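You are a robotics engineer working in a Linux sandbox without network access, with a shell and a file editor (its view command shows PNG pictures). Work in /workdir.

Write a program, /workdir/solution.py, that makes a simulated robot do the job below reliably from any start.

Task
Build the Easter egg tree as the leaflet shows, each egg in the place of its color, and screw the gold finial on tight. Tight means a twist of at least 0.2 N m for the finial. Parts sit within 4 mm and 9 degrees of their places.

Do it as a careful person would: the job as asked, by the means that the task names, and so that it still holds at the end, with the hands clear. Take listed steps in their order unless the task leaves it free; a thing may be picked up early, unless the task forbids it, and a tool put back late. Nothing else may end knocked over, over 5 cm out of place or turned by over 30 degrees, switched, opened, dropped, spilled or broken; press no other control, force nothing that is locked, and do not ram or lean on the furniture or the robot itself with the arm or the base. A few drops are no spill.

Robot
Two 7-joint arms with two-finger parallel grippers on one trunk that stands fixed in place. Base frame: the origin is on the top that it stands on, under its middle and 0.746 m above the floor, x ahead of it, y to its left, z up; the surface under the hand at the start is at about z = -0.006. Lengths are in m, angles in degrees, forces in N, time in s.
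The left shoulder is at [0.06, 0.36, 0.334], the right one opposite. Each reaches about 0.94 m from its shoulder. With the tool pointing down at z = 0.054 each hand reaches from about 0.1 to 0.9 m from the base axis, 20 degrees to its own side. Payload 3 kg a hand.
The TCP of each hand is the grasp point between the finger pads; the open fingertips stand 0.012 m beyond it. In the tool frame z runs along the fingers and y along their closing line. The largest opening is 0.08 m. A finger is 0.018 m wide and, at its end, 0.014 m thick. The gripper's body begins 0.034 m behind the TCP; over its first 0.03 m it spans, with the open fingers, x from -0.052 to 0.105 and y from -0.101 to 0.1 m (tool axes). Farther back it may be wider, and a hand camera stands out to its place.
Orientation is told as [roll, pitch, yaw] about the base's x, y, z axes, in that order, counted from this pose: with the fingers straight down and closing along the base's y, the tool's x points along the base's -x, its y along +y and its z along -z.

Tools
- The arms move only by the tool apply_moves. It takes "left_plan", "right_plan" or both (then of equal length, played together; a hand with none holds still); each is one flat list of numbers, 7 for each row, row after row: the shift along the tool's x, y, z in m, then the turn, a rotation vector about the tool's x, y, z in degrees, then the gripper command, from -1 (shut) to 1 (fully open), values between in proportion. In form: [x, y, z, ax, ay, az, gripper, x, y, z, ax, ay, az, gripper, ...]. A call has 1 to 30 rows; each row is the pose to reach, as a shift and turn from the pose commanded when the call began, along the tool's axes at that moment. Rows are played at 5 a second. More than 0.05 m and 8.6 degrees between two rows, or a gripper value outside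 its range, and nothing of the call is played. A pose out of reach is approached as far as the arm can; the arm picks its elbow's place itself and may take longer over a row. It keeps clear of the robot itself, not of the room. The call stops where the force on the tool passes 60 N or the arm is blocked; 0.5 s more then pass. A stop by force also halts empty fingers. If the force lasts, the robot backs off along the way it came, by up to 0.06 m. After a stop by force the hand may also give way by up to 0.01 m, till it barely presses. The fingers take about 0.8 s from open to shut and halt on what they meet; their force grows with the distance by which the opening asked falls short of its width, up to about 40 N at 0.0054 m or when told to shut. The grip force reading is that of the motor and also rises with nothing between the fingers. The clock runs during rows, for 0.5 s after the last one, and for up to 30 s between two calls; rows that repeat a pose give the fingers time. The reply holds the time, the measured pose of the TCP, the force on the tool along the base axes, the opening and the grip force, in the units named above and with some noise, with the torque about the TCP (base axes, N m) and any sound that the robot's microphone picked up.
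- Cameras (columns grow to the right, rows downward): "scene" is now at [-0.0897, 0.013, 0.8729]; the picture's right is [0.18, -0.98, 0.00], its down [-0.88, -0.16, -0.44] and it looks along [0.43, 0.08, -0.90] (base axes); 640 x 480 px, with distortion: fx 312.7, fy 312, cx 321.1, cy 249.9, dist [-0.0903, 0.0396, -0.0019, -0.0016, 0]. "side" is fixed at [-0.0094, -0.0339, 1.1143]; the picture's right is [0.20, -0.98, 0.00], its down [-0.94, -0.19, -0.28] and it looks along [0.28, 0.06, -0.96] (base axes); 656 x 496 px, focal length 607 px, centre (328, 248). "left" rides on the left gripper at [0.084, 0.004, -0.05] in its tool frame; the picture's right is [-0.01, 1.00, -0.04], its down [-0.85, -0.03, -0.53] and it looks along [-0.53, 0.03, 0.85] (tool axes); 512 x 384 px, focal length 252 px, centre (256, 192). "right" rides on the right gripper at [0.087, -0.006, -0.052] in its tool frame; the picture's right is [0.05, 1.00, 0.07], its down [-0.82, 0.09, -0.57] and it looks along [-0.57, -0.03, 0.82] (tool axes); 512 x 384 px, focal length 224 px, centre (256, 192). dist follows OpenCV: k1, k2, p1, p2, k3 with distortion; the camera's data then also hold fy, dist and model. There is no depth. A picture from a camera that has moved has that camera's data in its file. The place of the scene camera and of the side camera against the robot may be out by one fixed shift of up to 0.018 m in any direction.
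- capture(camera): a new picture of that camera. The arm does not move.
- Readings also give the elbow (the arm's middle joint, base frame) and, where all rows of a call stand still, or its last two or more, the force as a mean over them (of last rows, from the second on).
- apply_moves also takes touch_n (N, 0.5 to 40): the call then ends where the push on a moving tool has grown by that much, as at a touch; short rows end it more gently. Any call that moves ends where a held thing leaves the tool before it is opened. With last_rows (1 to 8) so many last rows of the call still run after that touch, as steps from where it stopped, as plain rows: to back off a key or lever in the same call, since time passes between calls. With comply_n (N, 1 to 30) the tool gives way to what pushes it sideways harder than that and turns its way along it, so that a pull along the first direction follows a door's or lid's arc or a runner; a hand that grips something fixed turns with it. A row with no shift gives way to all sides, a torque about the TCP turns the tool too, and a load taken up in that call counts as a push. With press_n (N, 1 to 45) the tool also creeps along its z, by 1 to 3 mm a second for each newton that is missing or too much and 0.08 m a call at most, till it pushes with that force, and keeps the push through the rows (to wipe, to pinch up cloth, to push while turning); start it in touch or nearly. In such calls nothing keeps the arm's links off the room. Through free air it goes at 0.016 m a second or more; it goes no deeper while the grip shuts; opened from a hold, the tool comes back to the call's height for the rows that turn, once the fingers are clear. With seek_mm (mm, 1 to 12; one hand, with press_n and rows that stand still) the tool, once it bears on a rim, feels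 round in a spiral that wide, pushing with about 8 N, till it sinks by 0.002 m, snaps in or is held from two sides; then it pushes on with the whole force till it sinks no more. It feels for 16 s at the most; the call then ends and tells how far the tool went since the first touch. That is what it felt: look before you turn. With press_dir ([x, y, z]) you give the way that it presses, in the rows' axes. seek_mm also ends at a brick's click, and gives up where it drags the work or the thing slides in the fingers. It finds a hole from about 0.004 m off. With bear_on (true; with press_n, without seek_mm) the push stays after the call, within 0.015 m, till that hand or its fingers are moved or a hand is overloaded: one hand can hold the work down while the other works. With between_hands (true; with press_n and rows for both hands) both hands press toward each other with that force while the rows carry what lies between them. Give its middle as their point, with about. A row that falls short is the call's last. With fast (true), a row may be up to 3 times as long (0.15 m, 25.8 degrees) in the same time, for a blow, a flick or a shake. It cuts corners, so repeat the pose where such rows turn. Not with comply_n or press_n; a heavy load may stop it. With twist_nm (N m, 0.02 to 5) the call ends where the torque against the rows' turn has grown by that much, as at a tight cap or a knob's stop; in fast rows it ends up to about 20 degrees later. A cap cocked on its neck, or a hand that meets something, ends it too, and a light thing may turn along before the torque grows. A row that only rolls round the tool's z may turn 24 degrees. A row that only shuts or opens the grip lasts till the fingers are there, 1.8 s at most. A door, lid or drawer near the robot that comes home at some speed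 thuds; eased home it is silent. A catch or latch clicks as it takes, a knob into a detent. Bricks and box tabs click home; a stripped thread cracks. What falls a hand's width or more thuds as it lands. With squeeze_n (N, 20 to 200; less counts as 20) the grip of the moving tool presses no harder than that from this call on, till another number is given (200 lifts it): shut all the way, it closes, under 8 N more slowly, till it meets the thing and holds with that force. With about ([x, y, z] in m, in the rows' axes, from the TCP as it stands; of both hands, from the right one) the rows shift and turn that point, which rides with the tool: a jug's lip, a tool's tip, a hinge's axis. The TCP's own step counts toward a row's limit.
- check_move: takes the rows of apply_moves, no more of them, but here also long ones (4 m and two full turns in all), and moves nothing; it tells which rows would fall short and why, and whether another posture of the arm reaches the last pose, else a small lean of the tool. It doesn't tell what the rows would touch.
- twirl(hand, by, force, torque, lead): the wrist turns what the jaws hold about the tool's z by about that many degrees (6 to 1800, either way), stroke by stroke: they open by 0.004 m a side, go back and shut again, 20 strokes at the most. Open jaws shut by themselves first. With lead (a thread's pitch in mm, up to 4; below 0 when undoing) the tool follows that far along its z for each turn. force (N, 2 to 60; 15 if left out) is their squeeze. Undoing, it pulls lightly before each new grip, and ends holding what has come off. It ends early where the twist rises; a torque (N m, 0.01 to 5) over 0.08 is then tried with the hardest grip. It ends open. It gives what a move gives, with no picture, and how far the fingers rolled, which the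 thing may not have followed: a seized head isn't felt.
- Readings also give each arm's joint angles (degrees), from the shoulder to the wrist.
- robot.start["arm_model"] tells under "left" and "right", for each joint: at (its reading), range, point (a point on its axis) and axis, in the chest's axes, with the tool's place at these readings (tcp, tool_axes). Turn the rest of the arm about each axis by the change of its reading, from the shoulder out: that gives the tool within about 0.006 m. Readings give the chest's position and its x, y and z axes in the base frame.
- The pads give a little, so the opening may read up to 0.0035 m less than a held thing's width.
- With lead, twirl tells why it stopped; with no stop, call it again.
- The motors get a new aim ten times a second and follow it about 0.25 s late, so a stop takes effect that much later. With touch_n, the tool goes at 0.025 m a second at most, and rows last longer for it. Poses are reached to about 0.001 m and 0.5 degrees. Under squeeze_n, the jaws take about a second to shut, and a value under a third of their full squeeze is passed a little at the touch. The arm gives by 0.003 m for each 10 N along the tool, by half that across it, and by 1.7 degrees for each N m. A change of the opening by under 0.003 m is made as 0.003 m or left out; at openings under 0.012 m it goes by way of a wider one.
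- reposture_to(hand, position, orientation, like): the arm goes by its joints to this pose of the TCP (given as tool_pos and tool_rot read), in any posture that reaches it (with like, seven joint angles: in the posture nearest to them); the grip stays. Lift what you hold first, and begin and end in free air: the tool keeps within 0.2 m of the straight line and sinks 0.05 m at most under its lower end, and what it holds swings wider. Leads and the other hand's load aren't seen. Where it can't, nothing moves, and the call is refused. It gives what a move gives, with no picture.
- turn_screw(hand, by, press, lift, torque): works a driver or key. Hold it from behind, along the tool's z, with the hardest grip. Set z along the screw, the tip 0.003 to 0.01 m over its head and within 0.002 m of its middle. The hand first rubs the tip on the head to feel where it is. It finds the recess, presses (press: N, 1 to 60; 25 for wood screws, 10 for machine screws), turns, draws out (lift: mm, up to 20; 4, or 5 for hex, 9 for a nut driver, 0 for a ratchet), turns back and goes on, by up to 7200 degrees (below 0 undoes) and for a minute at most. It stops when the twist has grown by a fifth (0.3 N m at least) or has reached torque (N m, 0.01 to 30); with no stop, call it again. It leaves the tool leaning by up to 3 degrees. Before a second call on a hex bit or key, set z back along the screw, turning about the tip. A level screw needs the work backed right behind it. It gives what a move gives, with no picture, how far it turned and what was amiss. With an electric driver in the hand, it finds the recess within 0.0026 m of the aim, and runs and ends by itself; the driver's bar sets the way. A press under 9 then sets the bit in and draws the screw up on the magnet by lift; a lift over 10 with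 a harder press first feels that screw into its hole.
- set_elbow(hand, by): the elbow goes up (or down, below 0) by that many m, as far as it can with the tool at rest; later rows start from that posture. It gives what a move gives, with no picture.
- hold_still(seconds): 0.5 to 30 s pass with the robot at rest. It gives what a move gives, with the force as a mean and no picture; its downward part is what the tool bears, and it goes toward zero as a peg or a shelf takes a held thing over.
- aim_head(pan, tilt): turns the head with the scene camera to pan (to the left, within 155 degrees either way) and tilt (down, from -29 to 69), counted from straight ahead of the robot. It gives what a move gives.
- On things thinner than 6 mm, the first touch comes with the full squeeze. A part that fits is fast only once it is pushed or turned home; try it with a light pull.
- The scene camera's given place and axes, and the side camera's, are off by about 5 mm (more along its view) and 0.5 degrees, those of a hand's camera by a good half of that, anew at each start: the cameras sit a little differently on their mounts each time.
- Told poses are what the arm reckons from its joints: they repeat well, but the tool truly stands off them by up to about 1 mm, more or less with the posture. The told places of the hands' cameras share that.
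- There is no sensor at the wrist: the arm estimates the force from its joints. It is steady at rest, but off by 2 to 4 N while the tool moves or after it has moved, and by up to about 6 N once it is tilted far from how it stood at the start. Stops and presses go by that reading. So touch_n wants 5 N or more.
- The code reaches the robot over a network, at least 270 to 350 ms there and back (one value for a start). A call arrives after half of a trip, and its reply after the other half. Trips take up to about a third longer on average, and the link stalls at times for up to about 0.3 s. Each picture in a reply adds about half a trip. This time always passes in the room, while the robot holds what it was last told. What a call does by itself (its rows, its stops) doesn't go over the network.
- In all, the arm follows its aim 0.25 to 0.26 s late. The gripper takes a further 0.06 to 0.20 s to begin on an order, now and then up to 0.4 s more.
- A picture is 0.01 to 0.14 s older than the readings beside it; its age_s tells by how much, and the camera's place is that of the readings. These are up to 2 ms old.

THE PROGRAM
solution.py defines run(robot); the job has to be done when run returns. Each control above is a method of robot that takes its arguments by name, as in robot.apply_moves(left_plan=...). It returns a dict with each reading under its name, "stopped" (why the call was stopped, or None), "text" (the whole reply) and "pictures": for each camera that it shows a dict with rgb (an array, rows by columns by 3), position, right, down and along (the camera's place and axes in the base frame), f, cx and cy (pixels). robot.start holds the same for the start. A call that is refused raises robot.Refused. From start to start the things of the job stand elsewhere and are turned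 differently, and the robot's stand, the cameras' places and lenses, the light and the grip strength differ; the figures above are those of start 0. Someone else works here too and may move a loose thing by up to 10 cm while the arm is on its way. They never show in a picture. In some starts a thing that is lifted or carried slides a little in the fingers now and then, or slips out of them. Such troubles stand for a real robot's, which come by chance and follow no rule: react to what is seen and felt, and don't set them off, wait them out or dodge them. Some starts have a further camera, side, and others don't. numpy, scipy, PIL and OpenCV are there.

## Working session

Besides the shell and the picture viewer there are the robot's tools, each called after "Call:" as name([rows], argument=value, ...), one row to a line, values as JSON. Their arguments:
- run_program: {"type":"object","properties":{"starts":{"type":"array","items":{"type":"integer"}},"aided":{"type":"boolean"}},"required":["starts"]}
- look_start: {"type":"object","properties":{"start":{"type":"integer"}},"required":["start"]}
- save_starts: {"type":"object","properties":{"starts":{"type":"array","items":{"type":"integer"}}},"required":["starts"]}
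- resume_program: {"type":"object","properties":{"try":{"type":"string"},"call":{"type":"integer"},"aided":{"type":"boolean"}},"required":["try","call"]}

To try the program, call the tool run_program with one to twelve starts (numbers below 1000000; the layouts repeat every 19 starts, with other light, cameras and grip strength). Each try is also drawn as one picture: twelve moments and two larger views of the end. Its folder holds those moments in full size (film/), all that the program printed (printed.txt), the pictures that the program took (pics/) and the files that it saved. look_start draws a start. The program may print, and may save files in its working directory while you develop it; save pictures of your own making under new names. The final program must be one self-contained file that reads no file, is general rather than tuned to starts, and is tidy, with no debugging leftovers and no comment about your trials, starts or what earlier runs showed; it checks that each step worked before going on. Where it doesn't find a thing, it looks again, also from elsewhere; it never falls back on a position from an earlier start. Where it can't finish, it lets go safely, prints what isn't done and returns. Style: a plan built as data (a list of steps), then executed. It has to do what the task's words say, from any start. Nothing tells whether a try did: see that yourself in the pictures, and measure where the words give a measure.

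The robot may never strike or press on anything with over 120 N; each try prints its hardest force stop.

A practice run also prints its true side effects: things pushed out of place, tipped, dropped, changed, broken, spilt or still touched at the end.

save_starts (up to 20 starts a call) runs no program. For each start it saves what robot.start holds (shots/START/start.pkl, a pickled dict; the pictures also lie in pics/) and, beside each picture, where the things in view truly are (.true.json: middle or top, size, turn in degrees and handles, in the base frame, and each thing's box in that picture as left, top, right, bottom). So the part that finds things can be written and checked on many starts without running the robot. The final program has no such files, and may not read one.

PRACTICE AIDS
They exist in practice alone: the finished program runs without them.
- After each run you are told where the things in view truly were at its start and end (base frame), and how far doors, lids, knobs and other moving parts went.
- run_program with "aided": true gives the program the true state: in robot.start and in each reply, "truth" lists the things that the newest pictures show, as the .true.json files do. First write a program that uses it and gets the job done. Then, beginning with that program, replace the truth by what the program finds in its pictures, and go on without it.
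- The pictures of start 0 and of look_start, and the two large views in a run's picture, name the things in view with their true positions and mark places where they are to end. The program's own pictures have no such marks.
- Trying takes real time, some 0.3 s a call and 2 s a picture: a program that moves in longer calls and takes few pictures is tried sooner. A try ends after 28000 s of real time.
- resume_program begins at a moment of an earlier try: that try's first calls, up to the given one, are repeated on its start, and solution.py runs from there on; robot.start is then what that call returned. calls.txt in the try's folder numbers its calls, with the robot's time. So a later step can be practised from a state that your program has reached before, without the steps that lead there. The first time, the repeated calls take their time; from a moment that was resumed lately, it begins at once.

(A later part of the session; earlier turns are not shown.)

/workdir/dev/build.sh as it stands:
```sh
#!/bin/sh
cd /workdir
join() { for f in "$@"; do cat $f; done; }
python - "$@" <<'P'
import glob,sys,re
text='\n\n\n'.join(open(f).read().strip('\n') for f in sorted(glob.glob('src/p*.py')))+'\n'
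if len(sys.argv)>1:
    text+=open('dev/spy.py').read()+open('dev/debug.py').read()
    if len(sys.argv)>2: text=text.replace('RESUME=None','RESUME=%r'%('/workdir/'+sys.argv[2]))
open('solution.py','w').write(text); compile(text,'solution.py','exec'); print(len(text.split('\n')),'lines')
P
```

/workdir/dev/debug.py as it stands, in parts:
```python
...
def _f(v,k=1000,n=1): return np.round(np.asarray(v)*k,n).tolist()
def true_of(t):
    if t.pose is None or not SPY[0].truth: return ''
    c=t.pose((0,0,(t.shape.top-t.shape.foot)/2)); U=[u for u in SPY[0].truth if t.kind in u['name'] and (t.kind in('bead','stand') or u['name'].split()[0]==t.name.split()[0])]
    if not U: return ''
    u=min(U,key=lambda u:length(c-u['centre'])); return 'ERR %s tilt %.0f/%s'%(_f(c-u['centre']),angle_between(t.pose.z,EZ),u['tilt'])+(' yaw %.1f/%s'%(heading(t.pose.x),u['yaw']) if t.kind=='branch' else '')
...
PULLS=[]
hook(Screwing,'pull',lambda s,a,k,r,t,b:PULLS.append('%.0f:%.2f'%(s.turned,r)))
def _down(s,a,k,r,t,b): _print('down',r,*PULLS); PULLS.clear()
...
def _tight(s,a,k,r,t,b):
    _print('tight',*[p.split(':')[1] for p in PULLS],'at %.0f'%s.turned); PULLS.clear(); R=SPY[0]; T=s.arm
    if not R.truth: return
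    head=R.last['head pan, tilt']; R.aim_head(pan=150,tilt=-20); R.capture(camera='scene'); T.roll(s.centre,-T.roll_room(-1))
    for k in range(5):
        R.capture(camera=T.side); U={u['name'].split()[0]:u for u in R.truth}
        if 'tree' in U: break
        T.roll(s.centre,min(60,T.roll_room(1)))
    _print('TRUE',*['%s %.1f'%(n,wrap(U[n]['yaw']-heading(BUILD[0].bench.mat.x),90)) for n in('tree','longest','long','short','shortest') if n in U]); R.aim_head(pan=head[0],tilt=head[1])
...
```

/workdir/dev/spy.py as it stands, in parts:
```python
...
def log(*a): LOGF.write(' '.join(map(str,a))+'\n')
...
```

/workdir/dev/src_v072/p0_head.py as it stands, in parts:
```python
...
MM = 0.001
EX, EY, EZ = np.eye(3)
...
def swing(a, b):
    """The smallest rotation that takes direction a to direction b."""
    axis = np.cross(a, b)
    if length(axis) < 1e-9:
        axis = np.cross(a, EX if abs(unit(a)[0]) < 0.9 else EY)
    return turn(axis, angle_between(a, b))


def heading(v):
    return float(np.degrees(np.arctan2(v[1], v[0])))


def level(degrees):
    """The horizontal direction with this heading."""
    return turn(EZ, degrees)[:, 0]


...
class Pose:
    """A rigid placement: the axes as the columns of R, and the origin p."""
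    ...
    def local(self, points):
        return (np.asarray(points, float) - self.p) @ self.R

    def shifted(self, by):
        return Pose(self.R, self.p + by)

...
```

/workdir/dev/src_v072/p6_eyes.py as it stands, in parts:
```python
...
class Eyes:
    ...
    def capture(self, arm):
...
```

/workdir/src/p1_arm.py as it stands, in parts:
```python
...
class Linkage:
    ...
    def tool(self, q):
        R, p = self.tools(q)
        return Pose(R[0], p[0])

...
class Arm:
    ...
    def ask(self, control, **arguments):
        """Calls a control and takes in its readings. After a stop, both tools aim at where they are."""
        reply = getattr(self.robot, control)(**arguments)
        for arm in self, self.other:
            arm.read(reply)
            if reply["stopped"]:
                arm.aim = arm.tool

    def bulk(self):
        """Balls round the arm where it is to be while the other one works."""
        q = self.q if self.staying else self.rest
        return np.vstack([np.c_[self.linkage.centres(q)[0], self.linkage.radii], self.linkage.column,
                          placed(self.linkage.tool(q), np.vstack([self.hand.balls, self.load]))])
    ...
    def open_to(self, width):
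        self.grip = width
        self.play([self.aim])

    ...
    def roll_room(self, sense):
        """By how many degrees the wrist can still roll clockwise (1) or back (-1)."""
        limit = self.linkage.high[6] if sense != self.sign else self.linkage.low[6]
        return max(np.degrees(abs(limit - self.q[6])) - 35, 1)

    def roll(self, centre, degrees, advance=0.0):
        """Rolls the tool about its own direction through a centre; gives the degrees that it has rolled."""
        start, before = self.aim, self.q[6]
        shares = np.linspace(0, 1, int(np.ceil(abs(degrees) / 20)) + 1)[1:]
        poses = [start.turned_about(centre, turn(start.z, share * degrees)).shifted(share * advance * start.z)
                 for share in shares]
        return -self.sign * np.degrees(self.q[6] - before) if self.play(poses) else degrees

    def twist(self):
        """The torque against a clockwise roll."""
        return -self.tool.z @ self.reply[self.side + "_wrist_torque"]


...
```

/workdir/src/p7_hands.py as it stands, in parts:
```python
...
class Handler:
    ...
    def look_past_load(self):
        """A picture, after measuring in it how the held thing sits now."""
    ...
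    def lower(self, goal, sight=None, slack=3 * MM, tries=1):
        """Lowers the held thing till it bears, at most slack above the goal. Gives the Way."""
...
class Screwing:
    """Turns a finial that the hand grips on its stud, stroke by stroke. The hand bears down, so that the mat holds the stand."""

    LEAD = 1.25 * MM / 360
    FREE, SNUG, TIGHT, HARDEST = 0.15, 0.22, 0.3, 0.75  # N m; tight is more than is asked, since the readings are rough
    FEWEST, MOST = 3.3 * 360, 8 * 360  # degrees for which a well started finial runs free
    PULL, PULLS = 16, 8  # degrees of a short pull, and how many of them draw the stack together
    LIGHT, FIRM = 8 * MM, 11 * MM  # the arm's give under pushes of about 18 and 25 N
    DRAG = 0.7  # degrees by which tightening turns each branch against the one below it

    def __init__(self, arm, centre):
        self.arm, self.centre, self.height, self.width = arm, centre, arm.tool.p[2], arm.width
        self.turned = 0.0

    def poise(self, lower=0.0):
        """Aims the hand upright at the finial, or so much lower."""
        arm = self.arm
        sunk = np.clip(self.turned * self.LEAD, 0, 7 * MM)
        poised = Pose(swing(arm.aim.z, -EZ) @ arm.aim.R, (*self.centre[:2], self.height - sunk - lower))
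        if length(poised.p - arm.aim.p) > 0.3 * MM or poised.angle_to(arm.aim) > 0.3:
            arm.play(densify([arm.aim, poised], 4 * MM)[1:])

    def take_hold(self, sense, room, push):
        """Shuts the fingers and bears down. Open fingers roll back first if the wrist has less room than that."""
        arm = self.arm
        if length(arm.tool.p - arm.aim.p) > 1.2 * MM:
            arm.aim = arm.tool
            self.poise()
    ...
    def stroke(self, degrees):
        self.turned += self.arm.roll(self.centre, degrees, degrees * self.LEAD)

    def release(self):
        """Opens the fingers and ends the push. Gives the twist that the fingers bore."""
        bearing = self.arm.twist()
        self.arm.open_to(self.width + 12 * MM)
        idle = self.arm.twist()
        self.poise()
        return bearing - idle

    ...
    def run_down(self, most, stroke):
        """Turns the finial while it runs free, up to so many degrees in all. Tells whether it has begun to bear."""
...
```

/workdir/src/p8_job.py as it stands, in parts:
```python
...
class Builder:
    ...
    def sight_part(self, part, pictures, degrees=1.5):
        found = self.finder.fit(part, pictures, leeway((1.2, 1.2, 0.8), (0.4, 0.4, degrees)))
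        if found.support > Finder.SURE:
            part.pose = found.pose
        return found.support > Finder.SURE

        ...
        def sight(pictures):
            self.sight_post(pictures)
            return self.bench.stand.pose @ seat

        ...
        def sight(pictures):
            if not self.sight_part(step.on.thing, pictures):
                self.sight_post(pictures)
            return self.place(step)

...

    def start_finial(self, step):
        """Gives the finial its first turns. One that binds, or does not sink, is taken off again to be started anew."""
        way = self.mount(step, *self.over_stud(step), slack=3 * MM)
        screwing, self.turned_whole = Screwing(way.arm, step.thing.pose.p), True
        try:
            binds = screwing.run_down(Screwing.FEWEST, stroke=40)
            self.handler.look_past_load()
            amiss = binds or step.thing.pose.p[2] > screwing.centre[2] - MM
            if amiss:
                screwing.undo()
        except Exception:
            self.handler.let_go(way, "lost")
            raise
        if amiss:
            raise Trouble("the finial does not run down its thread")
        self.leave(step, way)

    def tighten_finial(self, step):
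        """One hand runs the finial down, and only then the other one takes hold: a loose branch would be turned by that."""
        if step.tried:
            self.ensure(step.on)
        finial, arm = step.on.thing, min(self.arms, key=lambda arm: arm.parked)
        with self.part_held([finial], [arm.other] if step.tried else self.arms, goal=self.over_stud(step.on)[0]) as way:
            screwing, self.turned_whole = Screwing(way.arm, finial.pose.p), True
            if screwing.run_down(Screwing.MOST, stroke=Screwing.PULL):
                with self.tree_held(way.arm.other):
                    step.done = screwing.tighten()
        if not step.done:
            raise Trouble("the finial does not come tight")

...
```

```bash
cd /workdir && cat src/p4_fit.py; sed -n 1,289p src/p5_bench.py
```

```text
# ---------------------------------------------------------------- fitting a shape to pictures

def tint(rgb):
    """A colour without its brightness: a point in a plane, with grey at the origin. White is 1 in rgb."""
    return rgb @ np.array([[1, 0], [-0.5, 0.866], [-0.5, -0.866]], np.float32) / (rgb.sum(-1, keepdims=True) + 0.08)


def likeness(tints, colour):
    """How well tints agree with a colour, which shade deepens and light bleaches."""
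    depth = np.clip(tints @ unit(colour), 0.7 * length(colour), 2.5 * length(colour))
    return np.exp(-0.5 * ((tints - depth[..., None] * unit(colour)) ** 2).sum(-1) / (0.05 + 0.25 * depth) ** 2)


def hue_gap(a, b):
    return abs(wrap(heading(a) - heading(b)))


def colour_name(colour):
    hues = {"pink": -20, "yellow": 50, "green": 135, "blue": -150, "purple": -85}
    return min(hues, key=lambda name: hue_gap(colour, level(hues[name])))


def ball_colour(pictures, centre, radius):
    """The tint that the pictures show on a ball."""
    disc, found = np.vstack([circle(12) * radius * share for share in (0.3, 0.55, 0.75)]), [np.zeros((1, 3))]
    for picture in pictures:
        uv = picture.project(Pose(swing(EZ, centre - picture.pose.p), centre)(disc))
        found.append((picture.sample(uv) / picture.white)[picture.sees(uv)])
    return np.median(tint(np.vstack(found)), axis=0)


def hidden_by(balls, eye, points):
    """Which points lie behind any of the balls."""
    if not len(balls) or not len(points):
        return np.zeros(len(points), bool)
    offsets, radii = balls[:, :3] - eye, balls[:, 3]
    along = unit(points - eye) @ offsets.T
    crossed = (offsets ** 2).sum(1) - along ** 2 < radii ** 2
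    return (crossed & (along > 0) & (along < length(points - eye)[:, None])).any(1)


class Traces:
    """The edges that the pictures show across a shape's expected edges, within so many pixels."""

    def __init__(self, shape, pose, pictures, reach, colour, hiders):
        steps, rows = np.arange(-np.ceil(reach) - 2, np.ceil(reach) + 2.1, 0.5), []
        for k, picture in enumerate(pictures):
            points, uv, normals, sorts = shape.edges(picture, pose)
            clear = ~hidden_by(hiders, picture.pose.p, pose(points))
            points, uv, normals = points[clear], uv[clear], normals[clear]
            across = uv[:, None] + steps[:, None] * normals[:, None]
            colours = sum(picture.sample(across + aside * normals[:, None, ::-1] * [1, -1]) for aside in (-1, 0, 1))
            local = picture.pose.local(pose(points))
            planes = np.c_[normals, -(normals * local[:, :2]).sum(1) / local[:, 2]] @ picture.pose.R.T * picture.f / local[:, 2:]
            rows.append((points, planes, colours / 3 / picture.white, np.full(len(uv), k), sorts[clear]))
        self.points, self.planes, colours, self.view, self.sorts = (np.concatenate(part) for part in zip(*rows))
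        self.places = pose(self.points)
        slope = length(colours[:, 2:] - colours[:, :-2])
        before, here, after = slope[:, 2:-4], slope[:, 3:-3], slope[:, 4:-2]
        self.offsets = steps[4:-4] + np.clip(0.25 * (after - before) / np.maximum(2 * here - before - after, 1e-9), -0.25, 0.25)
        contrast = here / (0.15 + colours[:, 4:-4].mean(-1))
        self.merits = contrast ** 2 / (contrast ** 2 + 0.08 ** 2) * (here >= before) * (here > after)
        paleness = colours.min(-1)
        self.merits *= (paleness[:, 5:-3] - paleness[:, 3:-5]) * self.sorts[:, None] >= 0
        if colour is not None:
            outline = self.sorts == OUTLINE
            alike = likeness(tint(colours[outline]), colour)
            self.merits[outline] *= np.minimum(1, 0.3 + alike[:, :-8]) * (1 - 0.35 * alike[:, 8:])

    def moved(self, places):
        """How many pixels each edge moves outward when its point goes to a new place."""
        return ((places - self.places) * self.planes).sum(1)

    def pulls(self, places, blur):
        """For each edge, how many pixels off the pictures have it, and how sure that is."""
        misses = self.offsets - self.moved(places)[:, None]
        weights = self.merits ** 2 * np.exp(-0.5 * (misses / blur[:, None]) ** 2)
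        total = weights.sum(1)
        return (weights * misses).sum(1) / (total + 1e-9), total / (total + 0.1)

    def agreement(self, places):
        misses = self.offsets - self.moved(places)[:, None]
        return (self.merits * np.exp(-0.5 * (misses / 0.7) ** 2)).max(1, initial=0)


@dataclass
class Fit:
    pose: Pose
    support: float = 0.0  # the share of the shape's edges that the pictures bear out
    by_view: np.ndarray = None
    count: int = 0
    stretch: float = 1.0

    def evidence(self):
        return self.count * (self.support - 0.3)


def leeway(shift, degrees, stretch=0.0):
    """How far a shape may be off: in mm along the three axes, in degrees about them, and in size."""
    return np.r_[np.broadcast_to(shift, 3) * MM, np.radians(np.broadcast_to(degrees, 3)), stretch] + 1e-9


def fit(shape, guess, pictures, spread, colour=None, hiders=NO_BALLS, pivot=None):
    """Moves a shape till its edges lie on those in the pictures; the spread is along and about the pivot's axes."""
    pivot = pivot or Pose(p=guess.p)
    change, pose, blur_share = np.zeros(7), guess, 1.0

    def effects(traces):
        levers = pose(traces.points) - pivot(change[:3])
        return np.c_[traces.planes @ pivot.R, np.cross(levers, traces.planes) @ pivot.R,
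                     (traces.points @ pose.R.T * traces.planes).sum(1)] * spread

    traces = Traces(shape, pose, pictures, 2, colour, hiders) if pictures else None
    for last in (False, False, False, True):
        if traces is None or len(traces.points) < 12:
            return Fit(guess, by_view=np.full(len(pictures), np.nan))
        widest = np.percentile(length(effects(traces)), 90) * blur_share
        traces = Traces(shape, pose, pictures, np.clip(2.2 * widest, 2, 30), colour, hiders)
        for _ in range(5):
            jacobian = effects(traces)
            blur = np.clip(length(jacobian) * blur_share, 0.5, 14)
            misses, sure = traces.pulls(pose(traces.points * (1 + change[6])), blur)
            weighted = jacobian.T * (sure / (4 * blur ** 2))
            change += spread * np.linalg.solve(weighted @ jacobian + np.eye(7), weighted @ misses - change / spread)
            pose = pivot.nudged(change) @ pivot.inv @ guess
            blur_share *= 0.6 if last else 0.84
    agreement = traces.agreement(pose(traces.points * (1 + change[6])))
    counts = np.bincount(traces.view, minlength=len(pictures))
    by_view = np.bincount(traces.view, agreement, len(pictures)) / np.where(counts < 10, np.nan, counts)
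    return Fit(pose, agreement.sum() / max(len(agreement), 12), by_view, len(agreement), 1 + change[6])


# ---------------------------------------------------------------- the bench

WHITE, WOOD, GOLD = np.zeros(2), 0.13 * level(36)[:2], 0.3 * level(46)[:2]


@dataclass(eq=False)
class Thing:
    name: str
    shape: Shape
    colour: np.ndarray = None
    pose: Pose = None
    state: str = "lost"  # or "loose", "held", "built", "gone"
    doubted_at: np.ndarray = None

    @property
    def kind(self):
        return self.shape.kind

    @property
    def upright(self):
        return self.pose.z[2] > 0.95

    def balls(self):
        return placed(self.pose, self.shape.balls)

    def doubt(self, even_again=False):
        """Has it looked for anew, unless that was done at this very spot before. Tells whether it now counts as lost."""
        if even_again or self.doubted_at is None or length(self.pose.p - self.doubted_at) > 4 * MM:
            self.state, self.doubted_at = "lost", self.pose.p
        return self.state == "lost"


class Bench:
    """What is known of the work place. The furniture is kept clear of by its distance from the mat."""

    SHEET = np.array([0.42, 0.30])
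    TABLE = np.array([(-0.44, -0.61), (0.395, 0.62)])

    def __init__(self, kit, mat):
        self.sheet = mat @ Pose(turn(EY, -60) @ turn(EZ, -90), (0.183, 0, -0.004))
        self.things = []
        self.surveyed = False
        self.lay_out(kit, mat)

    def lay_out(self, kit, mat):
        self.kit, self.mat, self.half_mat = kit, mat, np.array(Kit.MAT) * kit.mm * (0.5, 0.5, 1)
        self.stand = Thing("stand", kit.stand, pose=mat @ Pose(p=35 * kit.mm * EX), state="built")

    def ground(self):
        half = self.half_mat
        plates = [Box((-0.13, side * 0.26, -0.03), (0.14, side * 0.46, 0)) for side in (-1, 1)]
        return Obstacles([Box((-1, -1, -1), (1, 2, -half[2]), self.mat), Box(-half, half * (1, 1, 0), self.mat), *plates])

    def furniture(self):
        mm, (_, right), (far, _) = self.kit.mm, *self.TABLE
        boxes = [Box(low, high, self.mat) for low, high in (
            ((far, -1, -1), (1, 2, 2)), ((-1, -1, -1), (1, right, 2)),
            ((far - 0.225, -1, 0.645), (1, 2, 2)), ((far - 0.095, -1, 0.545), (1, 2, 2)))]
        doubt = 0 if self.surveyed else 0.02
        wide, high = self.SHEET * (0.5, 1) + (2 * doubt, 0)
        boxes.append(Box((-wide, -0.004, -0.12), (wide, high, doubt), self.sheet))
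        rim = [(-wide, 0, -0.003), (-wide, high, -0.003), (wide, high, -0.003), (wide, 0, -0.003)]
        balls = [placed(self.sheet, chain(a, b, 0.005, 0.01)) for a, b in zip(rim, rim[1:])]
        holders = [chain((-85, y, 6), (145, y, 6), 6, 7) for y in (205, 287)]
        holders += [(-115, y, 5, 6) for y in (-105, -35, 35, 105)]
        holders += [(x, y, 6, 4.5) for x in (23, 102) for y in (-182, -246, -310, -374)]
        return Obstacles(boxes, balls + [placed(self.mat, np.vstack(holders) * mm)])

    def having(self, *states):
        return [thing for thing in [self.stand, *self.things] if thing.state in states]

    def built(self, kind):
        """The things of one kind on the tree, from the lowest up."""
        return sorted((thing for thing in self.having("built") if thing.kind == kind), key=lambda thing: thing.pose.p[2])

    def balls(self, without=()):
        return np.vstack([NO_BALLS] + [thing.balls() for thing in self.having("loose", "built") if thing not in without])

    def obstacles(self, without=(), ground=True):
        found = self.furniture() + Obstacles(balls=[self.balls(without)]) + (self.ground() if ground else Obstacles())
        if not self.surveyed:
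            found += Obstacles(balls=[swollen(self.stand.balls(), 0.02)])
        if not self.surveyed or self.having("lost"):
            found += Obstacles([Box((-1, -1, -1), (1, 1, 0.05), self.mat)])
        return found

    def floor(self, points):
        """The height of the mat or the table under each point."""
        half = self.half_mat
        return self.mat.p[2] - half[2] * (np.abs(self.mat.local(points)[..., :2]) > half[:2]).any(-1)

    def move_tree(self, shift=0.0, yaw=0.0):
        post = self.stand.pose.p
        for thing in self.having("built"):
            thing.pose = thing.pose.turned_about(post, turn(EZ, yaw)).shifted(shift)


# ---------------------------------------------------------------- telling what the pictures show

class Finder:
    """Finds and measures things in pictures, and keeps the bench's record up to date."""

    SURE = 0.38  # the support from which a thing counts as seen

    def __init__(self, bench, robot_balls):
        self.bench, self.robot_balls = bench, robot_balls

    def hiders(self, without=()):
        return np.vstack([self.robot_balls, self.bench.balls(without)])

    def views_of(self, point, pictures, without=(), count=4):
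        """The nearest of the pictures that have a point in plain view."""
        hiders, point = self.hiders(without), point[None]
        clear = [picture for picture in pictures
                 if picture.sees(picture.project(point))[0] and not hidden_by(hiders, picture.pose.p, point)[0]]
        return sorted(clear, key=lambda picture: length(picture.pose.p - point[0]))[:count]

    def fit(self, thing, pictures, spread, guess=None, pivot=None):
        return fit(thing.shape, guess or thing.pose, pictures, spread, thing.colour, self.hiders([thing]), pivot)

    def measure_mat(self, pictures):
        """Gives the kit its size, and the mat and the stand their places; tells whether that worked."""
        bench = self.bench
        colour = np.median(tint(blend(pictures, lattice(bench.mat, (-0.12, -0.35), (0.12, 0.35), 0.01))[0]), axis=(0, 1))
        best, kit = Fit(bench.mat), bench.kit
        for scale in (0.96, 0.92, 1.0, 1.04, 0.88):
            found = best
            for spread in leeway((12, 12, 6), (0, 0, 1), 0.02), leeway(3, (0, 0, 0.4), 0.006):
                found = fit(Kit(scale).mat, found.pose, pictures, spread, colour)
                scale *= found.stretch
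            if found.support > best.support:
                best, kit = found, Kit(scale)
        bench.lay_out(kit, best.pose)
        stand = self.fit(bench.stand, pictures, leeway((4, 4, 2), 0))
        bench.mat.p[2], bench.stand.pose = stand.pose.p[2], stand.pose
        return min(best.support, stand.support) > self.SURE

    def read_leaflet(self, pictures):
        """From the view from above: for each branch, its heading and the colours at its two ends. None if unread."""
        sheet, cell, drawn_at, shrink = self.bench.sheet, 0.8 * MM, np.array([0.103, 0.047]), 0.284 * MM
        low = drawn_at - (0.13, 0.06)
        colours, _ = blend(self.views_of(sheet((*drawn_at, 0)), pictures, count=5), lattice(sheet, low, 2 * drawn_at - low, cell))
        colours = cv2.GaussianBlur(colours, (0, 0), 1.5)
        tints, cells = tint(colours / np.percentile(colours, 80)), np.indices(colours.shape[:2]).transpose(1, 2, 0)
        vivid = np.minimum(length(tints), 0.15)

        def shown(image, offsets):
            return np.array([resample(image, (cells + offset[:2] * shrink / cell)[..., ::-1], cv2.INTER_LINEAR,
                                      cv2.BORDER_CONSTANT) for offset in offsets])

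        between = np.vstack([circle(4, phase) for phase in (0.35, 0.5, 0.65)])
        disc = shown(colours.mean(-1), between * 88).mean(0) - shown(colours.mean(-1), between * 68).mean(0)
        middle = np.unravel_index(np.argmax(disc), disc.shape)
        if disc[middle] < 0.3 * np.percentile(colours, 80):
            return None
        self.bench.sheet = sheet.shifted(sheet.x * (low[0] + middle[0] * cell - drawn_at[0]))
        layouts = [[first + 90 * (k % 2) for k in range(len(Kit.PEG_RADII))] for first in (0, 90)]
        dots = [[end * radius * level(yaw) for radius, yaw in zip(Kit.PEG_RADII, yaws) for end in (1, -1)] for yaws in layouts]
        clearness = [shown(vivid, offsets)[:, middle[0], middle[1]] for offsets in dots]
        best = int(np.argmax(np.mean(clearness, axis=1)))
        if clearness[best].min() < 0.05:
            return None
        return list(zip(layouts[best], shown(tints, dots[best])[:, middle[0], middle[1]].reshape(-1, 2, 2)))

    def round_spots(self, pictures, height):
        """(centre, pictures of it, tint) for each round outline that no known thing accounts for."""
        bench, radius = self.bench, self.bench.kit.bead.radius
        centres = lattice(bench.mat, *bench.TABLE, 2.5 * MM)
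        centres[..., 2] = bench.floor(centres) + height * bench.kit.mm
        score = roundness(pictures, centres, radius)
        peaks = (score == cv2.dilate(score, np.ones((13, 13)))) & (score > 0.15)
        found = centres[peaks][np.argsort(-score[peaks])]
        unknown = Obstacles(balls=[bench.balls()]).gap(found) > 0.4 * radius
        found = found[unknown & (box_gap(bench.furniture().boxes, found) > -0.015)]
        views = [self.views_of(centre, pictures) for centre in found[:60]]
        return [(centre, seen, ball_colour(seen, centre, radius)) for centre, seen in zip(found, views) if seen]

    def recognise(self, shape, centre, views, colour, without=()):
        """The way of standing or lying in which a round shape fits best at a spot."""
        hiders = self.hiders(without)

        def lying(yaw, lean):
            guess = Pose(turn(EZ, yaw) @ turn(EY, lean), centre) @ Pose(p=-shape.waist * EZ)
            return fit(shape, guess, views, leeway((3, 3, 2), (10, 10, 20)), colour, hiders)

        standing = max((fit(shape, Pose(p=centre + shift - shape.waist * EZ), views, leeway((3, 3, 2.5), 0), colour, hiders)
                        for shift in (0, *6 * MM * circle(5))), key=Fit.evidence)
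        best = max((lying(yaw, 95) for yaw in range(0, 180 if shape.kind == "bead" else 360, 45)), key=Fit.evidence)
        best = max(best, lying(0, 0), *(lying(heading(best.pose.z) + flip, 60) for flip in (0, 180)), key=Fit.evidence)
        if abs(best.pose.z[2]) > 0.8 and standing.evidence() > 0.6 * best.evidence():
            return standing
        return max(standing, best, key=Fit.evidence)

    def find_branches(self, spots, pictures):
        """A branch shows as white round ends and a white round middle. Its pegs are faint; in doubt they point up."""
        ends = [centre for centre, _, colour in spots if length(colour) < 0.06]
        for thing in [thing for thing in self.bench.having("lost") if thing.kind == "branch"]:
            radius, fits = thing.shape.peg[0], []
            for a, b in itertools.combinations(ends, 2):
                spans = ((a + b) / 2, 2 * radius), (a, radius), (b, radius)
                for middle in [middle for middle, span in spans if abs(length(b - a) - span) < 8 * MM]:
                    guess = Pose(turn(EZ, heading(b - a)) @ turn(EY, angle_between(b - a, EZ) - 90), middle)
                    bar, views = guess(np.linspace(-radius * EX, radius * EX, 16)), self.views_of(middle, pictures, count=5)
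                    if views and np.mean(length(tint(blend(views, bar)[0])) < 0.05) > 0.7:
                        fits += [self.fit(thing, views, leeway((3, 3, 5), (6, 3, 2)), guess @ Pose(turn(EX, roll)), guess)
                                 for roll in (0, 180)]
            found = max(fits, key=lambda one: one.evidence() + 3 * one.pose.z[2], default=None)
            if found and found.support > self.SURE + 0.1:
                thing.pose, thing.state = found.pose, "loose"

    def find_round_things(self, spots):
        things = [thing for thing in self.bench.things if thing.kind != "branch"]
        lost = [thing for thing in things if thing.state == "lost"]
        taken, wanted = Obstacles(balls=[self.bench.balls()]), list(lost)
        merits, fits, furniture = np.zeros((len(lost), len(spots))), {}, self.bench.furniture()
        for k, (centre, views, colour) in enumerate(spots):
            alike = [thing for thing in things
                     if hue_gap(thing.colour, colour) < 28 and length(colour) > 0.3 * length(thing.colour)]
            afloat = (taken + furniture + self.bench.ground()).gap(centre[None])[0] > 24 * MM
            if not set(alike) & set(wanted) or taken.gap(centre[None])[0] < 6 * MM or afloat:
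                continue
            fits[k] = {shape: self.recognise(shape, centre, views, colour) for shape in {thing.shape for thing in alike}}
            shape, best = max(fits[k].items(), key=lambda pair: pair[1].evidence())
            in_furniture = (box_gap(furniture.boxes, best.pose(shape.balls[:, :3])) - shape.balls[:, 3]).min() < -6 * MM
            if best.support > self.SURE and best.evidence() > 12 and not in_furniture:
                taken += Obstacles(balls=[placed(best.pose, shape.balls)])
                match = next((thing for thing in wanted if thing in alike and thing.shape is shape), None)
                wanted = [thing for thing in wanted if thing is not match]
                evidence = np.array([fits[k][thing.shape].evidence() if thing in alike else 0 for thing in lost])
                merits[:, k] = evidence * (evidence > 0.6 * best.evidence()) * evidence / best.evidence()
        for row, k in zip(*linear_sum_assignment(-merits)):
            if merits[row, k] > 0:
                thing, found = lost[row], fits[k][lost[row].shape]
                thing.pose = found.pose
                if found.evidence() > 25 and np.sum(found.by_view > self.SURE) > 1:
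                    thing.state, thing.colour = "loose", spots[k][2]

    def find_lost(self, pictures, heights=(16,)):
        """Looks for all lost things in these pictures, their middles so many mm above the floor."""
        spots = []
        for height in heights:
            if self.bench.having("lost"):
                spots.append(self.round_spots(pictures, height))
                self.find_branches(sum(spots, []), pictures)
                self.find_round_things(spots[-1])
        return not self.bench.having("lost")

    def look_again(self, thing, picture):
        """Measures a loose thing anew; it is lost if the picture shows its place without it. Tells whether it is still there."""
        degrees = 1 if thing.kind == "branch" else 0 if thing.upright else (0.7, 0.7, 3)
        found = max((self.fit(thing, [picture], leeway((mm, mm, 0.8), degrees)) for mm in (3, 1)), key=Fit.evidence)
        if found.support > self.SURE:
            thing.pose = found.pose
        elif found.count > 20:
            thing.doubt(even_again=found.support < self.SURE / 2)
        return thing.state == "loose"

    def check_neighbours(self, thing, picture):
        """Notices when things near this one are no longer where they were."""
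        for other in self.bench.having("loose"):
            near = other is not thing and length(other.pose.p - picture.pose.p) < 0.25
            if near and self.views_of(other.pose.p, [picture], [other]):
                found = self.fit(other, [picture], leeway(2, 1))
                if found.count > 40 and found.support < 0.25:
                    other.state = "lost"

    def in_hand(self, thing, picture, tool):
        """Measures how a thing sits in the fingers, and blanks it out of the picture. Tells whether it was made out."""
        pivot = Pose(tool.R, tool.p if thing.kind == "branch" else thing.pose(thing.shape.waist * EZ))
        colour = None if thing.kind == "branch" else thing.colour
        found = fit(thing.shape, thing.pose, [picture], leeway((1, 0.3, 0.7), (0.4, 0.7, 0.4)), colour, pivot=pivot)
        degrees, pitches = (2, 7, 2), (-42, -21, 0, 21, 42)
        if thing.kind == "branch":
            degrees, pitches = (1, 4, 0.5), (-26, -16, -6, 0, 6, 16)
        elif thing.kind != "bead" and angle_between(thing.pose.z, picture.pose.p - pivot.p) < 25:
            degrees, pitches = 0.5, (0,)  # seen from its tip, it shows nothing of how it is turned
        guesses = [thing.pose.turned_about(pivot.p, turn(tool.y, pitch)).shifted(tool.R @ (x, 0, z) * MM)
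                   for pitch in pitches for x, z in ((0, 0), (5, 0), (-5, 0), (0, 5))]
        guesses.append(tool @ squared(thing.shape, tool.inv @ thing.pose))
        fits = [fit(thing.shape, guess, [picture], leeway((2.5, 0.4, 2.5), degrees), colour, pivot=pivot) for guess in guesses]
        better = [slid for slid in fits if slid.support - found.support > 0.05 + min(slid.pose.angle_to(thing.pose), 24) / 200]
        found = max(better, key=Fit.evidence, default=found)
        if found.support > self.SURE:
            thing.pose = found.pose
        for _, piece in thing.shape.pieces:
            points = thing.pose(piece)
            picture.cover(points[picture.pose.local(points)[:, 2] > 0.01])
        return found.support > self.SURE
```

```bash
cd /workdir && cat > dev/e_tmp.py <<'E'
from dev.ed import sub
sub('''    DRAG = 0.7  # degrees by which tightening turns each branch against the one below it

    def __init__(self, arm, centre):
        self.arm, self.centre, self.height, self.width = arm, centre, arm.tool.p[2], arm.width
        self.turned = 0.0

    def poise(self, lower=0.0):
        """Aims the hand upright at the finial, or so much lower."""
        arm = self.arm
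        sunk = np.clip(self.turned * self.LEAD, 0, 7 * MM)
        poised = Pose(swing(arm.aim.z, -EZ) @ arm.aim.R, (*self.centre[:2], self.height - sunk - lower))
''','''    STRAY = 0.16  # the share of that by which the arm gives outward, away from its shoulder
    DRAG = 0.7  # degrees by which tightening turns each branch against the one below it

    def __init__(self, arm, finial, sight):
        self.arm, self.finial, self.sight = arm, finial, sight
        self.hold, self.width, self.turned = arm.tool.local(finial.pose.p), arm.width, 0.0
        self.downward = self.STRAY * level(heading(arm.linkage.shoulder - finial.pose.p)) - EZ
        finial.pose = Pose(p=finial.pose.p)

    def poise(self, push=0.0):
        """Aims the hand upright at the finial, or so much lower."""
        arm = self.arm
        upright = swing(arm.aim.z, -EZ) @ arm.aim.R
        poised = Pose(upright, self.finial.pose.p - upright @ self.hold + push * self.downward)
''')
sub('''            arm.aim = arm.tool
            self.poise()
        if arm.grip and arm.roll_room(sense) < room:
            arm.roll(self.centre, -sense * arm.roll_room(-sense))
''','''            arm.aim = arm.tool
        if arm.grip:
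            self.poise()
            if arm.roll_room(sense) < room:
                arm.roll(arm.aim.p, -sense * arm.roll_room(-sense))
''')
sub('''        self.turned += self.arm.roll(self.centre, degrees, degrees * self.LEAD)

    def release(self):
        """Opens the fingers and ends the push. Gives the twist that the fingers bore."""
        bearing = self.arm.twist()
        self.arm.open_to(self.width + 12 * MM)
        idle = self.arm.twist()
        self.poise()
''','''        rolled = self.arm.roll(self.arm.aim(self.hold), degrees, degrees * self.LEAD)
        self.turned += rolled
        self.finial.pose = self.finial.pose.shifted(-rolled * self.LEAD * EZ)

    def release(self):
        """Opens the fingers, ends the push and looks where the finial is now. Gives the twist that the fingers bore."""
        bearing = self.arm.twist()
        self.arm.open_to(self.width + 12 * MM)
        idle, self.hold = self.arm.twist(), self.hold * EZ
        self.poise()
        self.sight()
''')
sub('''    def start_finial(self, step):''','''    def screwing(self, arm, finial):
        self.turned_whole = True
        return Screwing(arm, finial, lambda: self.sight_part(finial, [self.eyes.capture(arm)], 0))

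    def start_finial(self, step):''')
sub('''        screwing, self.turned_whole = Screwing(way.arm, step.thing.pose.p), True
        try:
            binds = screwing.run_down(Screwing.FEWEST, stroke=40)
            self.handler.look_past_load()
            amiss = binds or step.thing.pose.p[2] > screwing.centre[2] - MM
''','''        screwing, height = self.screwing(way.arm, step.thing), step.thing.pose.p[2]
        try:
            amiss = screwing.run_down(Screwing.FEWEST, stroke=40) or step.thing.pose.p[2] > height - MM
''')
sub('''            screwing, self.turned_whole = Screwing(way.arm, finial.pose.p), True
''','''            screwing = self.screwing(way.arm, finial)
''')
sub("T.roll(s.centre,-T.roll_room(-1))","T.roll(T.aim.p,-T.roll_room(-1))")
sub("T.roll(s.centre,min(60,T.roll_room(1)))","T.roll(T.aim.p,min(60,T.roll_room(1)))")
sub("PULLS.append('%.0f:%.2f'%(s.turned,r)))","(PULLS.append('%.0f:%.2f'%(s.turned,r)),log('  PULL',PULLS[-1],_f(s.finial.pose.p),true_of(s.finial))))")
E
python -m dev.e_tmp && dev/build.sh debug runs/081_start222/state_355.pkl && cat dev/spy.py && sed -n 1,60p src/p6_eyes.py
```

```text
2668 lines

import pickle,time
LOGF=open('log.txt','w',buffering=1)
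def log(*a): LOGF.write(' '.join(map(str,a))+'\n')
class Spy:
    def __init__(s,r): s.r=r; s.start=r.start; s.Refused=r.Refused; s.truth=r.start.get('truth') or []; s.n=0; s.shots=[]; s.last=r.start; s.tag=''; s.wall=0
    def __getattr__(s,name):
        def f(**k):
            t0=time.time()
            try: r=getattr(s.r,name)(**k)
            except s.Refused as e: log('REFUSED',name,e,{a:(np.round(b,3).tolist() if not isinstance(b,str) else b) for a,b in k.items()}); raise
            s.wall+=time.time()-t0; s.n+=1
            if r.get('truth'): s.truth=r['truth']
            side=k.get('hand') or ('left' if 'left_plan' in k else 'right')
            if name=='reposture_to' and r['stopped']: log('WANTED',np.round(k['like']))
            if name=='capture':
                c=k['camera']; s.shots.append(dict(tag=s.tag,n=s.n,cam=c,data=r['pictures'][c],width=s.last.get(c+'_grip_width'),truth=r.get('truth'))); log(s.n,'capture',c,'#%d'%(len(s.shots)-1))
            elif 't' in r:
                s.last=r
                log(s.n,r['t'],name[:5],side[0],r[side+'_tool_pos'],r[side+'_tool_rot'],'F',r[side+'_contact_force'],r[side+'_wrist_torque'][2],'w',r[side+'_grip_width'],np.round(r[side+'_joint angles']).astype(int).tolist() if name[0]=='r' else '',['touch' if 'changed by as much' in l else l[:150] for l in r['text'].split('\n') if not l.startswith(('left_','right_','chest','head','t:','left joints','right joints','stops so'))] or '')
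            else: log(s.n,name,r['text'][:200])
            return r
        return f

# ---------------------------------------------------------------- looking

def cheapest(options, *judges, near_enough=0.6):
    """The best (cost, result) among (cost, details...) options. Each judge in turn gives a further (cost, result) or None."""
    queue = sorted((cost, k, 0, None) for k, (cost, *_) in enumerate(options))
    while queue and np.isfinite(queue[0][0]):
        cost, k, stage, result = heapq.heappop(queue)
        if stage == len(judges):
            return cost + near_enough, result
        verdict = judges[stage](*options[k][1:])
        if verdict:
            heapq.heappush(queue, (cost + verdict[0] - near_enough * (stage + 1 == len(judges)), k, stage + 1, verdict[1]))
    return None


class Eyes:
    """Brings the cameras to where they see what is needed."""

    SIGHT = unit((0, -0.17, 1))
    SHEET_VIEWS = (  # the point on the sheet, distance, yaw, slope, roll
        ((-0.06, 0.17), 0.24, -35, 42, 0), ((0, 0.16), 0.34, 0, 50, -65), ((0.1, 0.08), 0.19, 10, 50, 0),
        ((0.04, 0.19), 0.2, 35, 35, 0), ((0, 0.16), 0.3, 0, 50, 65))
    SWEEP = ((-0.24, 0.1), (-0.16, 0.27), (-0.12, 0.42), (0.12, 0.42), (0.16, 0.27), (0.08, 0.12))  # on one side of the mat
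    OUTSKIRTS = ((-0.35, 0.15), (-0.28, 0.54), (0, 0.54), (0.3, 0.5), (0.32, 0.28))

    def __init__(self, robot, arms):
        self.robot, self.arms = robot, arms
        self.bench = self.finder = None
        self.whites = {}

    def capture(self, arm):
        data = self.robot.capture(camera=arm.side)["pictures"][arm.side]
        tool = told_camera(data) @ arm.told_mount.inv
        picture = Picture(data, tool @ arm.mount, arm.side)
        picture.white = self.whites.get(arm.side, picture.white)
        arm.tool = tool
        for box in Hand.fingers(arm.width) + arm.hand.body[:1]:
            picture.cover(tool(box.corners))
        return picture

    def aiming(self, arm, point, distance, yaw, slope, roll=0.0):
        """The tool's pose from which its camera has a point well in view."""
        sight = arm.mount.R @ self.SIGHT
        R = tool_axes(yaw, slope - np.degrees(np.arcsin(sight[2]))) @ turn(sight, roll)
        return Pose(R, point - R @ (arm.mount.p + distance * sight))

    def view_from(self, point, options):
        """Goes to the best of these (cost, arm, pose) vantages. Gives a list with the picture from there, or an empty one."""
        obstacles = self.bench.obstacles()

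        def judge(arm, pose):
            if arm.hand_gaps(*stacked([pose]), obstacles, arm.width, arm.load).min() < 0.015:
                return None
            eye = pose(arm.mount.p)
            line = np.linspace(eye, point + 0.04 * unit(eye - point), 12)
            hidden = (obstacles + arm.robot_obstacles()).gap(line).min() < 0.008
            found = arm.posture_for([pose], obstacles)
            return found and (found[0] + 3 * hidden, (arm, pose, found[1]))
```

Call:
resume_program(try="081_start222", call=355, aided=true)

```text
start 222: the program ran to its end; ended at 1088 s after 347 calls; force stops 0; side effects: none; picture: runs/083_start222/film.png
truly, at the start (base frame, m): longest branch middle [0.347, 0.275, 0.027], turned 93.0 degrees; spacer bead middle [0.365, -0.072, 0.019], turned 14.0 degrees; pink peg egg middle [0.55, -0.352, 0.019], turned 111.0 degrees; blue peg egg middle [0.515, -0.015, 0.027], turned 139.0 degrees; long branch middle [0.462, 0.291, 0.027], turned 103.0 degrees; spacer bead middle [0.194, -0.093, 0.011], turned 27.0 degrees; yellow peg egg middle [0.36, -0.236, 0.027], turned 64.0 degrees; green peg egg middle [0.23, -0.155, 0.027], turned 152.0 degrees; short branch middle [0.279, 0.284, 0.027], turned 99.0 degrees; spacer bead middle [0.168, 0.162, 0.011], turned -103.0 degrees; blue peg egg middle [0.51, -0.293, 0.027], turned 104.0 degrees; pink peg egg middle [0.498, -0.362, 0.019], turned 100.0 degrees; shortest branch middle [0.404, 0.29, 0.027], turned 89.0 degrees; spacer bead middle [0.194, 0.227, 0.019], turned 3.0 degrees; green peg egg middle [0.383, -0.32, 0.027], turned 90.0 degrees; yellow peg egg middle [0.521, -0.143, 0.027], turned -5.0 degrees
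truly, at the end (base frame, m): longest branch middle [0.39, 0.048, 0.061], turned 92.0 degrees; spacer bead middle [0.391, 0.048, 0.111], turned 175.0 degrees; pink peg egg middle [0.55, -0.352, 0.019], turned 111.0 degrees; blue peg egg middle [0.441, -0.147, 0.027], turned 124.0 degrees; long branch middle [0.39, 0.048, 0.098], turned 2.0 degrees; spacer bead middle [0.391, 0.048, 0.184], turned -146.0 degrees; yellow peg egg middle [0.36, -0.236, 0.027], turned 64.0 degrees; green peg egg middle [0.23, -0.155, 0.027], turned 152.0 degrees; short branch middle [0.391, 0.048, 0.134], turned -88.0 degrees; spacer bead middle [0.39, 0.048, 0.147], turned 107.0 degrees; blue peg egg middle [0.51, -0.293, 0.027], turned 104.0 degrees; pink peg egg middle [0.498, -0.362, 0.019], turned 100.0 degrees; shortest branch middle [0.391, 0.048, 0.17], turned -179.0 degrees; spacer bead middle [0.391, 0.048, 0.075], turned -75.0 degrees; green peg egg middle [0.383, -0.32, 0.027], turned 90.0 degrees; yellow peg egg middle [0.521, -0.143, 0.027], turned -5.0 degrees
down False 240:-0.07 480:0.02 720:-0.10 960:0.02 1160:-0.08
meas look how the branc st -2.7 | -2.7 -2.2 -0.7 -0.3 [0.0, 0.0]
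down True 208:0.11 448:-0.03 704:0.23 712:0.24
The finial takes 0.60 N m.
tight 0.08 0.15 0.14 0.29 0.41 0.40 0.35 0.40 0.62 0.60 0.51 at 888
TRUE tree -3.1 longest -4.1 long -4.1 short -4.1 shortest -5.1
meas look how the branc st -4.3 | -4.2 -4.5 -4.2 -5.1 [2.1, 0.0]
The tree is built and its finial is tight.
wall 1046 robot 1028 calls 702 rss 231
```

```bash
cd /workdir; ls runs/083_start222; grep -n -E "fit finial|PULL|STEP" runs/083_start222/log.txt | cut -c1-150 | head -80
```

```text
calls.txt
film
film.png
log.txt
pics
printed.txt
shots.pkl
solution.py
state_355.pkl
state_475.pkl
state_482.pkl
state_689.pkl
state_699.pkl
1:==== STEP start the finial on its thread call 355
21:    fit finial sup 0.71 n 72 d [-1.5, -0.2, 0.1] 0.3
22:    fit finial sup 0.71 n 72 d [-1.5, -0.2, 0.1] 0.2
27:    fit finial sup 0.77 n 108 d [-0.0, -0.4, -0.5] 0.3
28:    fit finial sup 0.77 n 108 d [-0.1, -0.4, -0.5] 0.3
59:    fit finial sup 0.74 n 73 d [-0.1, 1.2, 1.0] 0.0
60:    fit finial sup 0.73 n 73 d [-0.1, 1.2, 0.9] 0.0
65:    fit finial sup 0.79 n 110 d [-0.3, 0.3, 0.4] 0.0
66:    fit finial sup 0.79 n 109 d [-0.3, 0.3, 0.4] 0.0
96:    fit finial sup 0.78 n 108 d [-0.1, -0.4, -0.2] 0.1
97:  PULL 240:-0.07 [386.5, 49.2, 220.6] 
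111:    fit finial sup 0.78 n 109 d [-0.2, -0.2, 0.0] 0.1
112:  PULL 480:0.02 [386.3, 49.0, 219.8] 
126:    fit finial sup 0.77 n 111 d [0.2, -0.2, -0.3] 0.1
127:  PULL 720:-0.10 [386.5, 48.7, 218.6] 
141:    fit finial sup 0.73 n 111 d [0.1, -0.9, 0.3] 0.0
142:  PULL 960:0.02 [386.6, 47.8, 218.1] 
155:    fit finial sup 0.71 n 114 d [1.1, -1.2, -0.3] 0.1
156:  PULL 1160:-0.08 [387.7, 46.6, 217.1] 
160:    fit finial sup 0.68 n 75 d [-0.0, -2.9, -0.9] 2.6
163:==== STEP look how the branches stand call 475
179:==== STEP keep the longest branch straight call 482
181:==== STEP keep the long branch straight call 482
183:==== STEP keep the short branch straight call 482
185:==== STEP keep the shortest branch straight call 482
187:==== STEP screw the finial tight call 482
192:    fit finial sup 0.63 n 72 d [-0.2, 0.4, -0.2] 0.0
196:    fit finial sup 0.76 n 109 d [-0.1, 0.1, 0.4] 0.1
218:    fit finial sup 0.73 n 107 d [-0.5, -1.0, -0.0] 0.1
219:  PULL 208:0.11 [387.6, 47.4, 216.9] 
242:    fit finial sup 0.76 n 105 d [-0.5, -0.1, -0.3] 0.1
243:  PULL 448:-0.03 [387.1, 47.3, 215.8] 
267:    fit finial sup 0.74 n 104 d [0.0, 0.0, 0.1] 0.1
268:  PULL 704:0.23 [387.1, 47.3, 215.0] 
278:    fit finial sup 0.79 n 107 d [0.4, 1.0, 0.4] 0.2
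279:  PULL 712:0.24 [387.5, 48.3, 215.3] 
304:    fit finial sup 0.76 n 108 d [0.3, -0.1, -0.1] 0.1
305:  PULL 728:0.08 [387.8, 48.3, 215.1] 
316:    fit finial sup 0.76 n 108 d [0.3, 0.3, 0.2] 0.2
317:  PULL 744:0.15 [388.1, 48.6, 215.2] ERR [0.1, 0.6, 1.2] tilt 0/0
328:    fit finial sup 0.76 n 108 d [0.3, -0.1, 0.0] 0.0
329:  PULL 760:0.14 [388.3, 48.6, 215.2] 
339:    fit finial sup 0.74 n 108 d [0.3, -0.0, 0.0] 0.1
340:  PULL 776:0.29 [388.7, 48.5, 215.2] 
351:    fit finial sup 0.72 n 108 d [0.2, -0.2, 0.0] 0.1
352:  PULL 792:0.41 [388.8, 48.3, 215.2] 
362:    fit finial sup 0.75 n 108 d [0.6, -0.5, -0.1] 0.1
363:  PULL 808:0.40 [389.4, 47.8, 215.0] ERR [0.4, -0.2, 1.1] tilt 0/0
374:    fit finial sup 0.74 n 107 d [0.1, 0.2, -0.0] 0.2
375:  PULL 824:0.35 [389.5, 48.0, 215.0] 
385:    fit finial sup 0.73 n 107 d [0.4, -0.3, -0.3] 0.2
386:  PULL 840:0.40 [389.9, 47.7, 214.6] ERR [-0.1, -0.4, 0.6] tilt 0/0
397:    fit finial sup 0.71 n 107 d [0.1, -0.2, 0.3] 0.1
398:  PULL 856:0.62 [390.0, 47.5, 214.9] 
409:    fit finial sup 0.72 n 107 d [-0.0, -0.7, -0.3] 0.1
410:  PULL 872:0.60 [390.0, 46.8, 214.5] 
421:    fit finial sup 0.69 n 108 d [0.5, 0.1, 0.3] 0.3
422:  PULL 888:0.51 [390.5, 46.9, 214.7] 
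434:==== STEP look how the branches stand call 689
454:==== STEP set the blue egg on the longest branch call 699
456:==== STEP set the pink egg on the longest branch call 699
458:==== STEP set the green egg on the long branch call 699
460:==== STEP set the yellow egg on the long branch call 699
462:==== STEP set the pink egg on the short branch call 699
464:==== STEP set the blue egg on the short branch call 699
466:==== STEP set the yellow egg on the shortest branch call 699
468:==== STEP set the green egg on the shortest branch call 699
470:==== STEP look the tree over call 699
```

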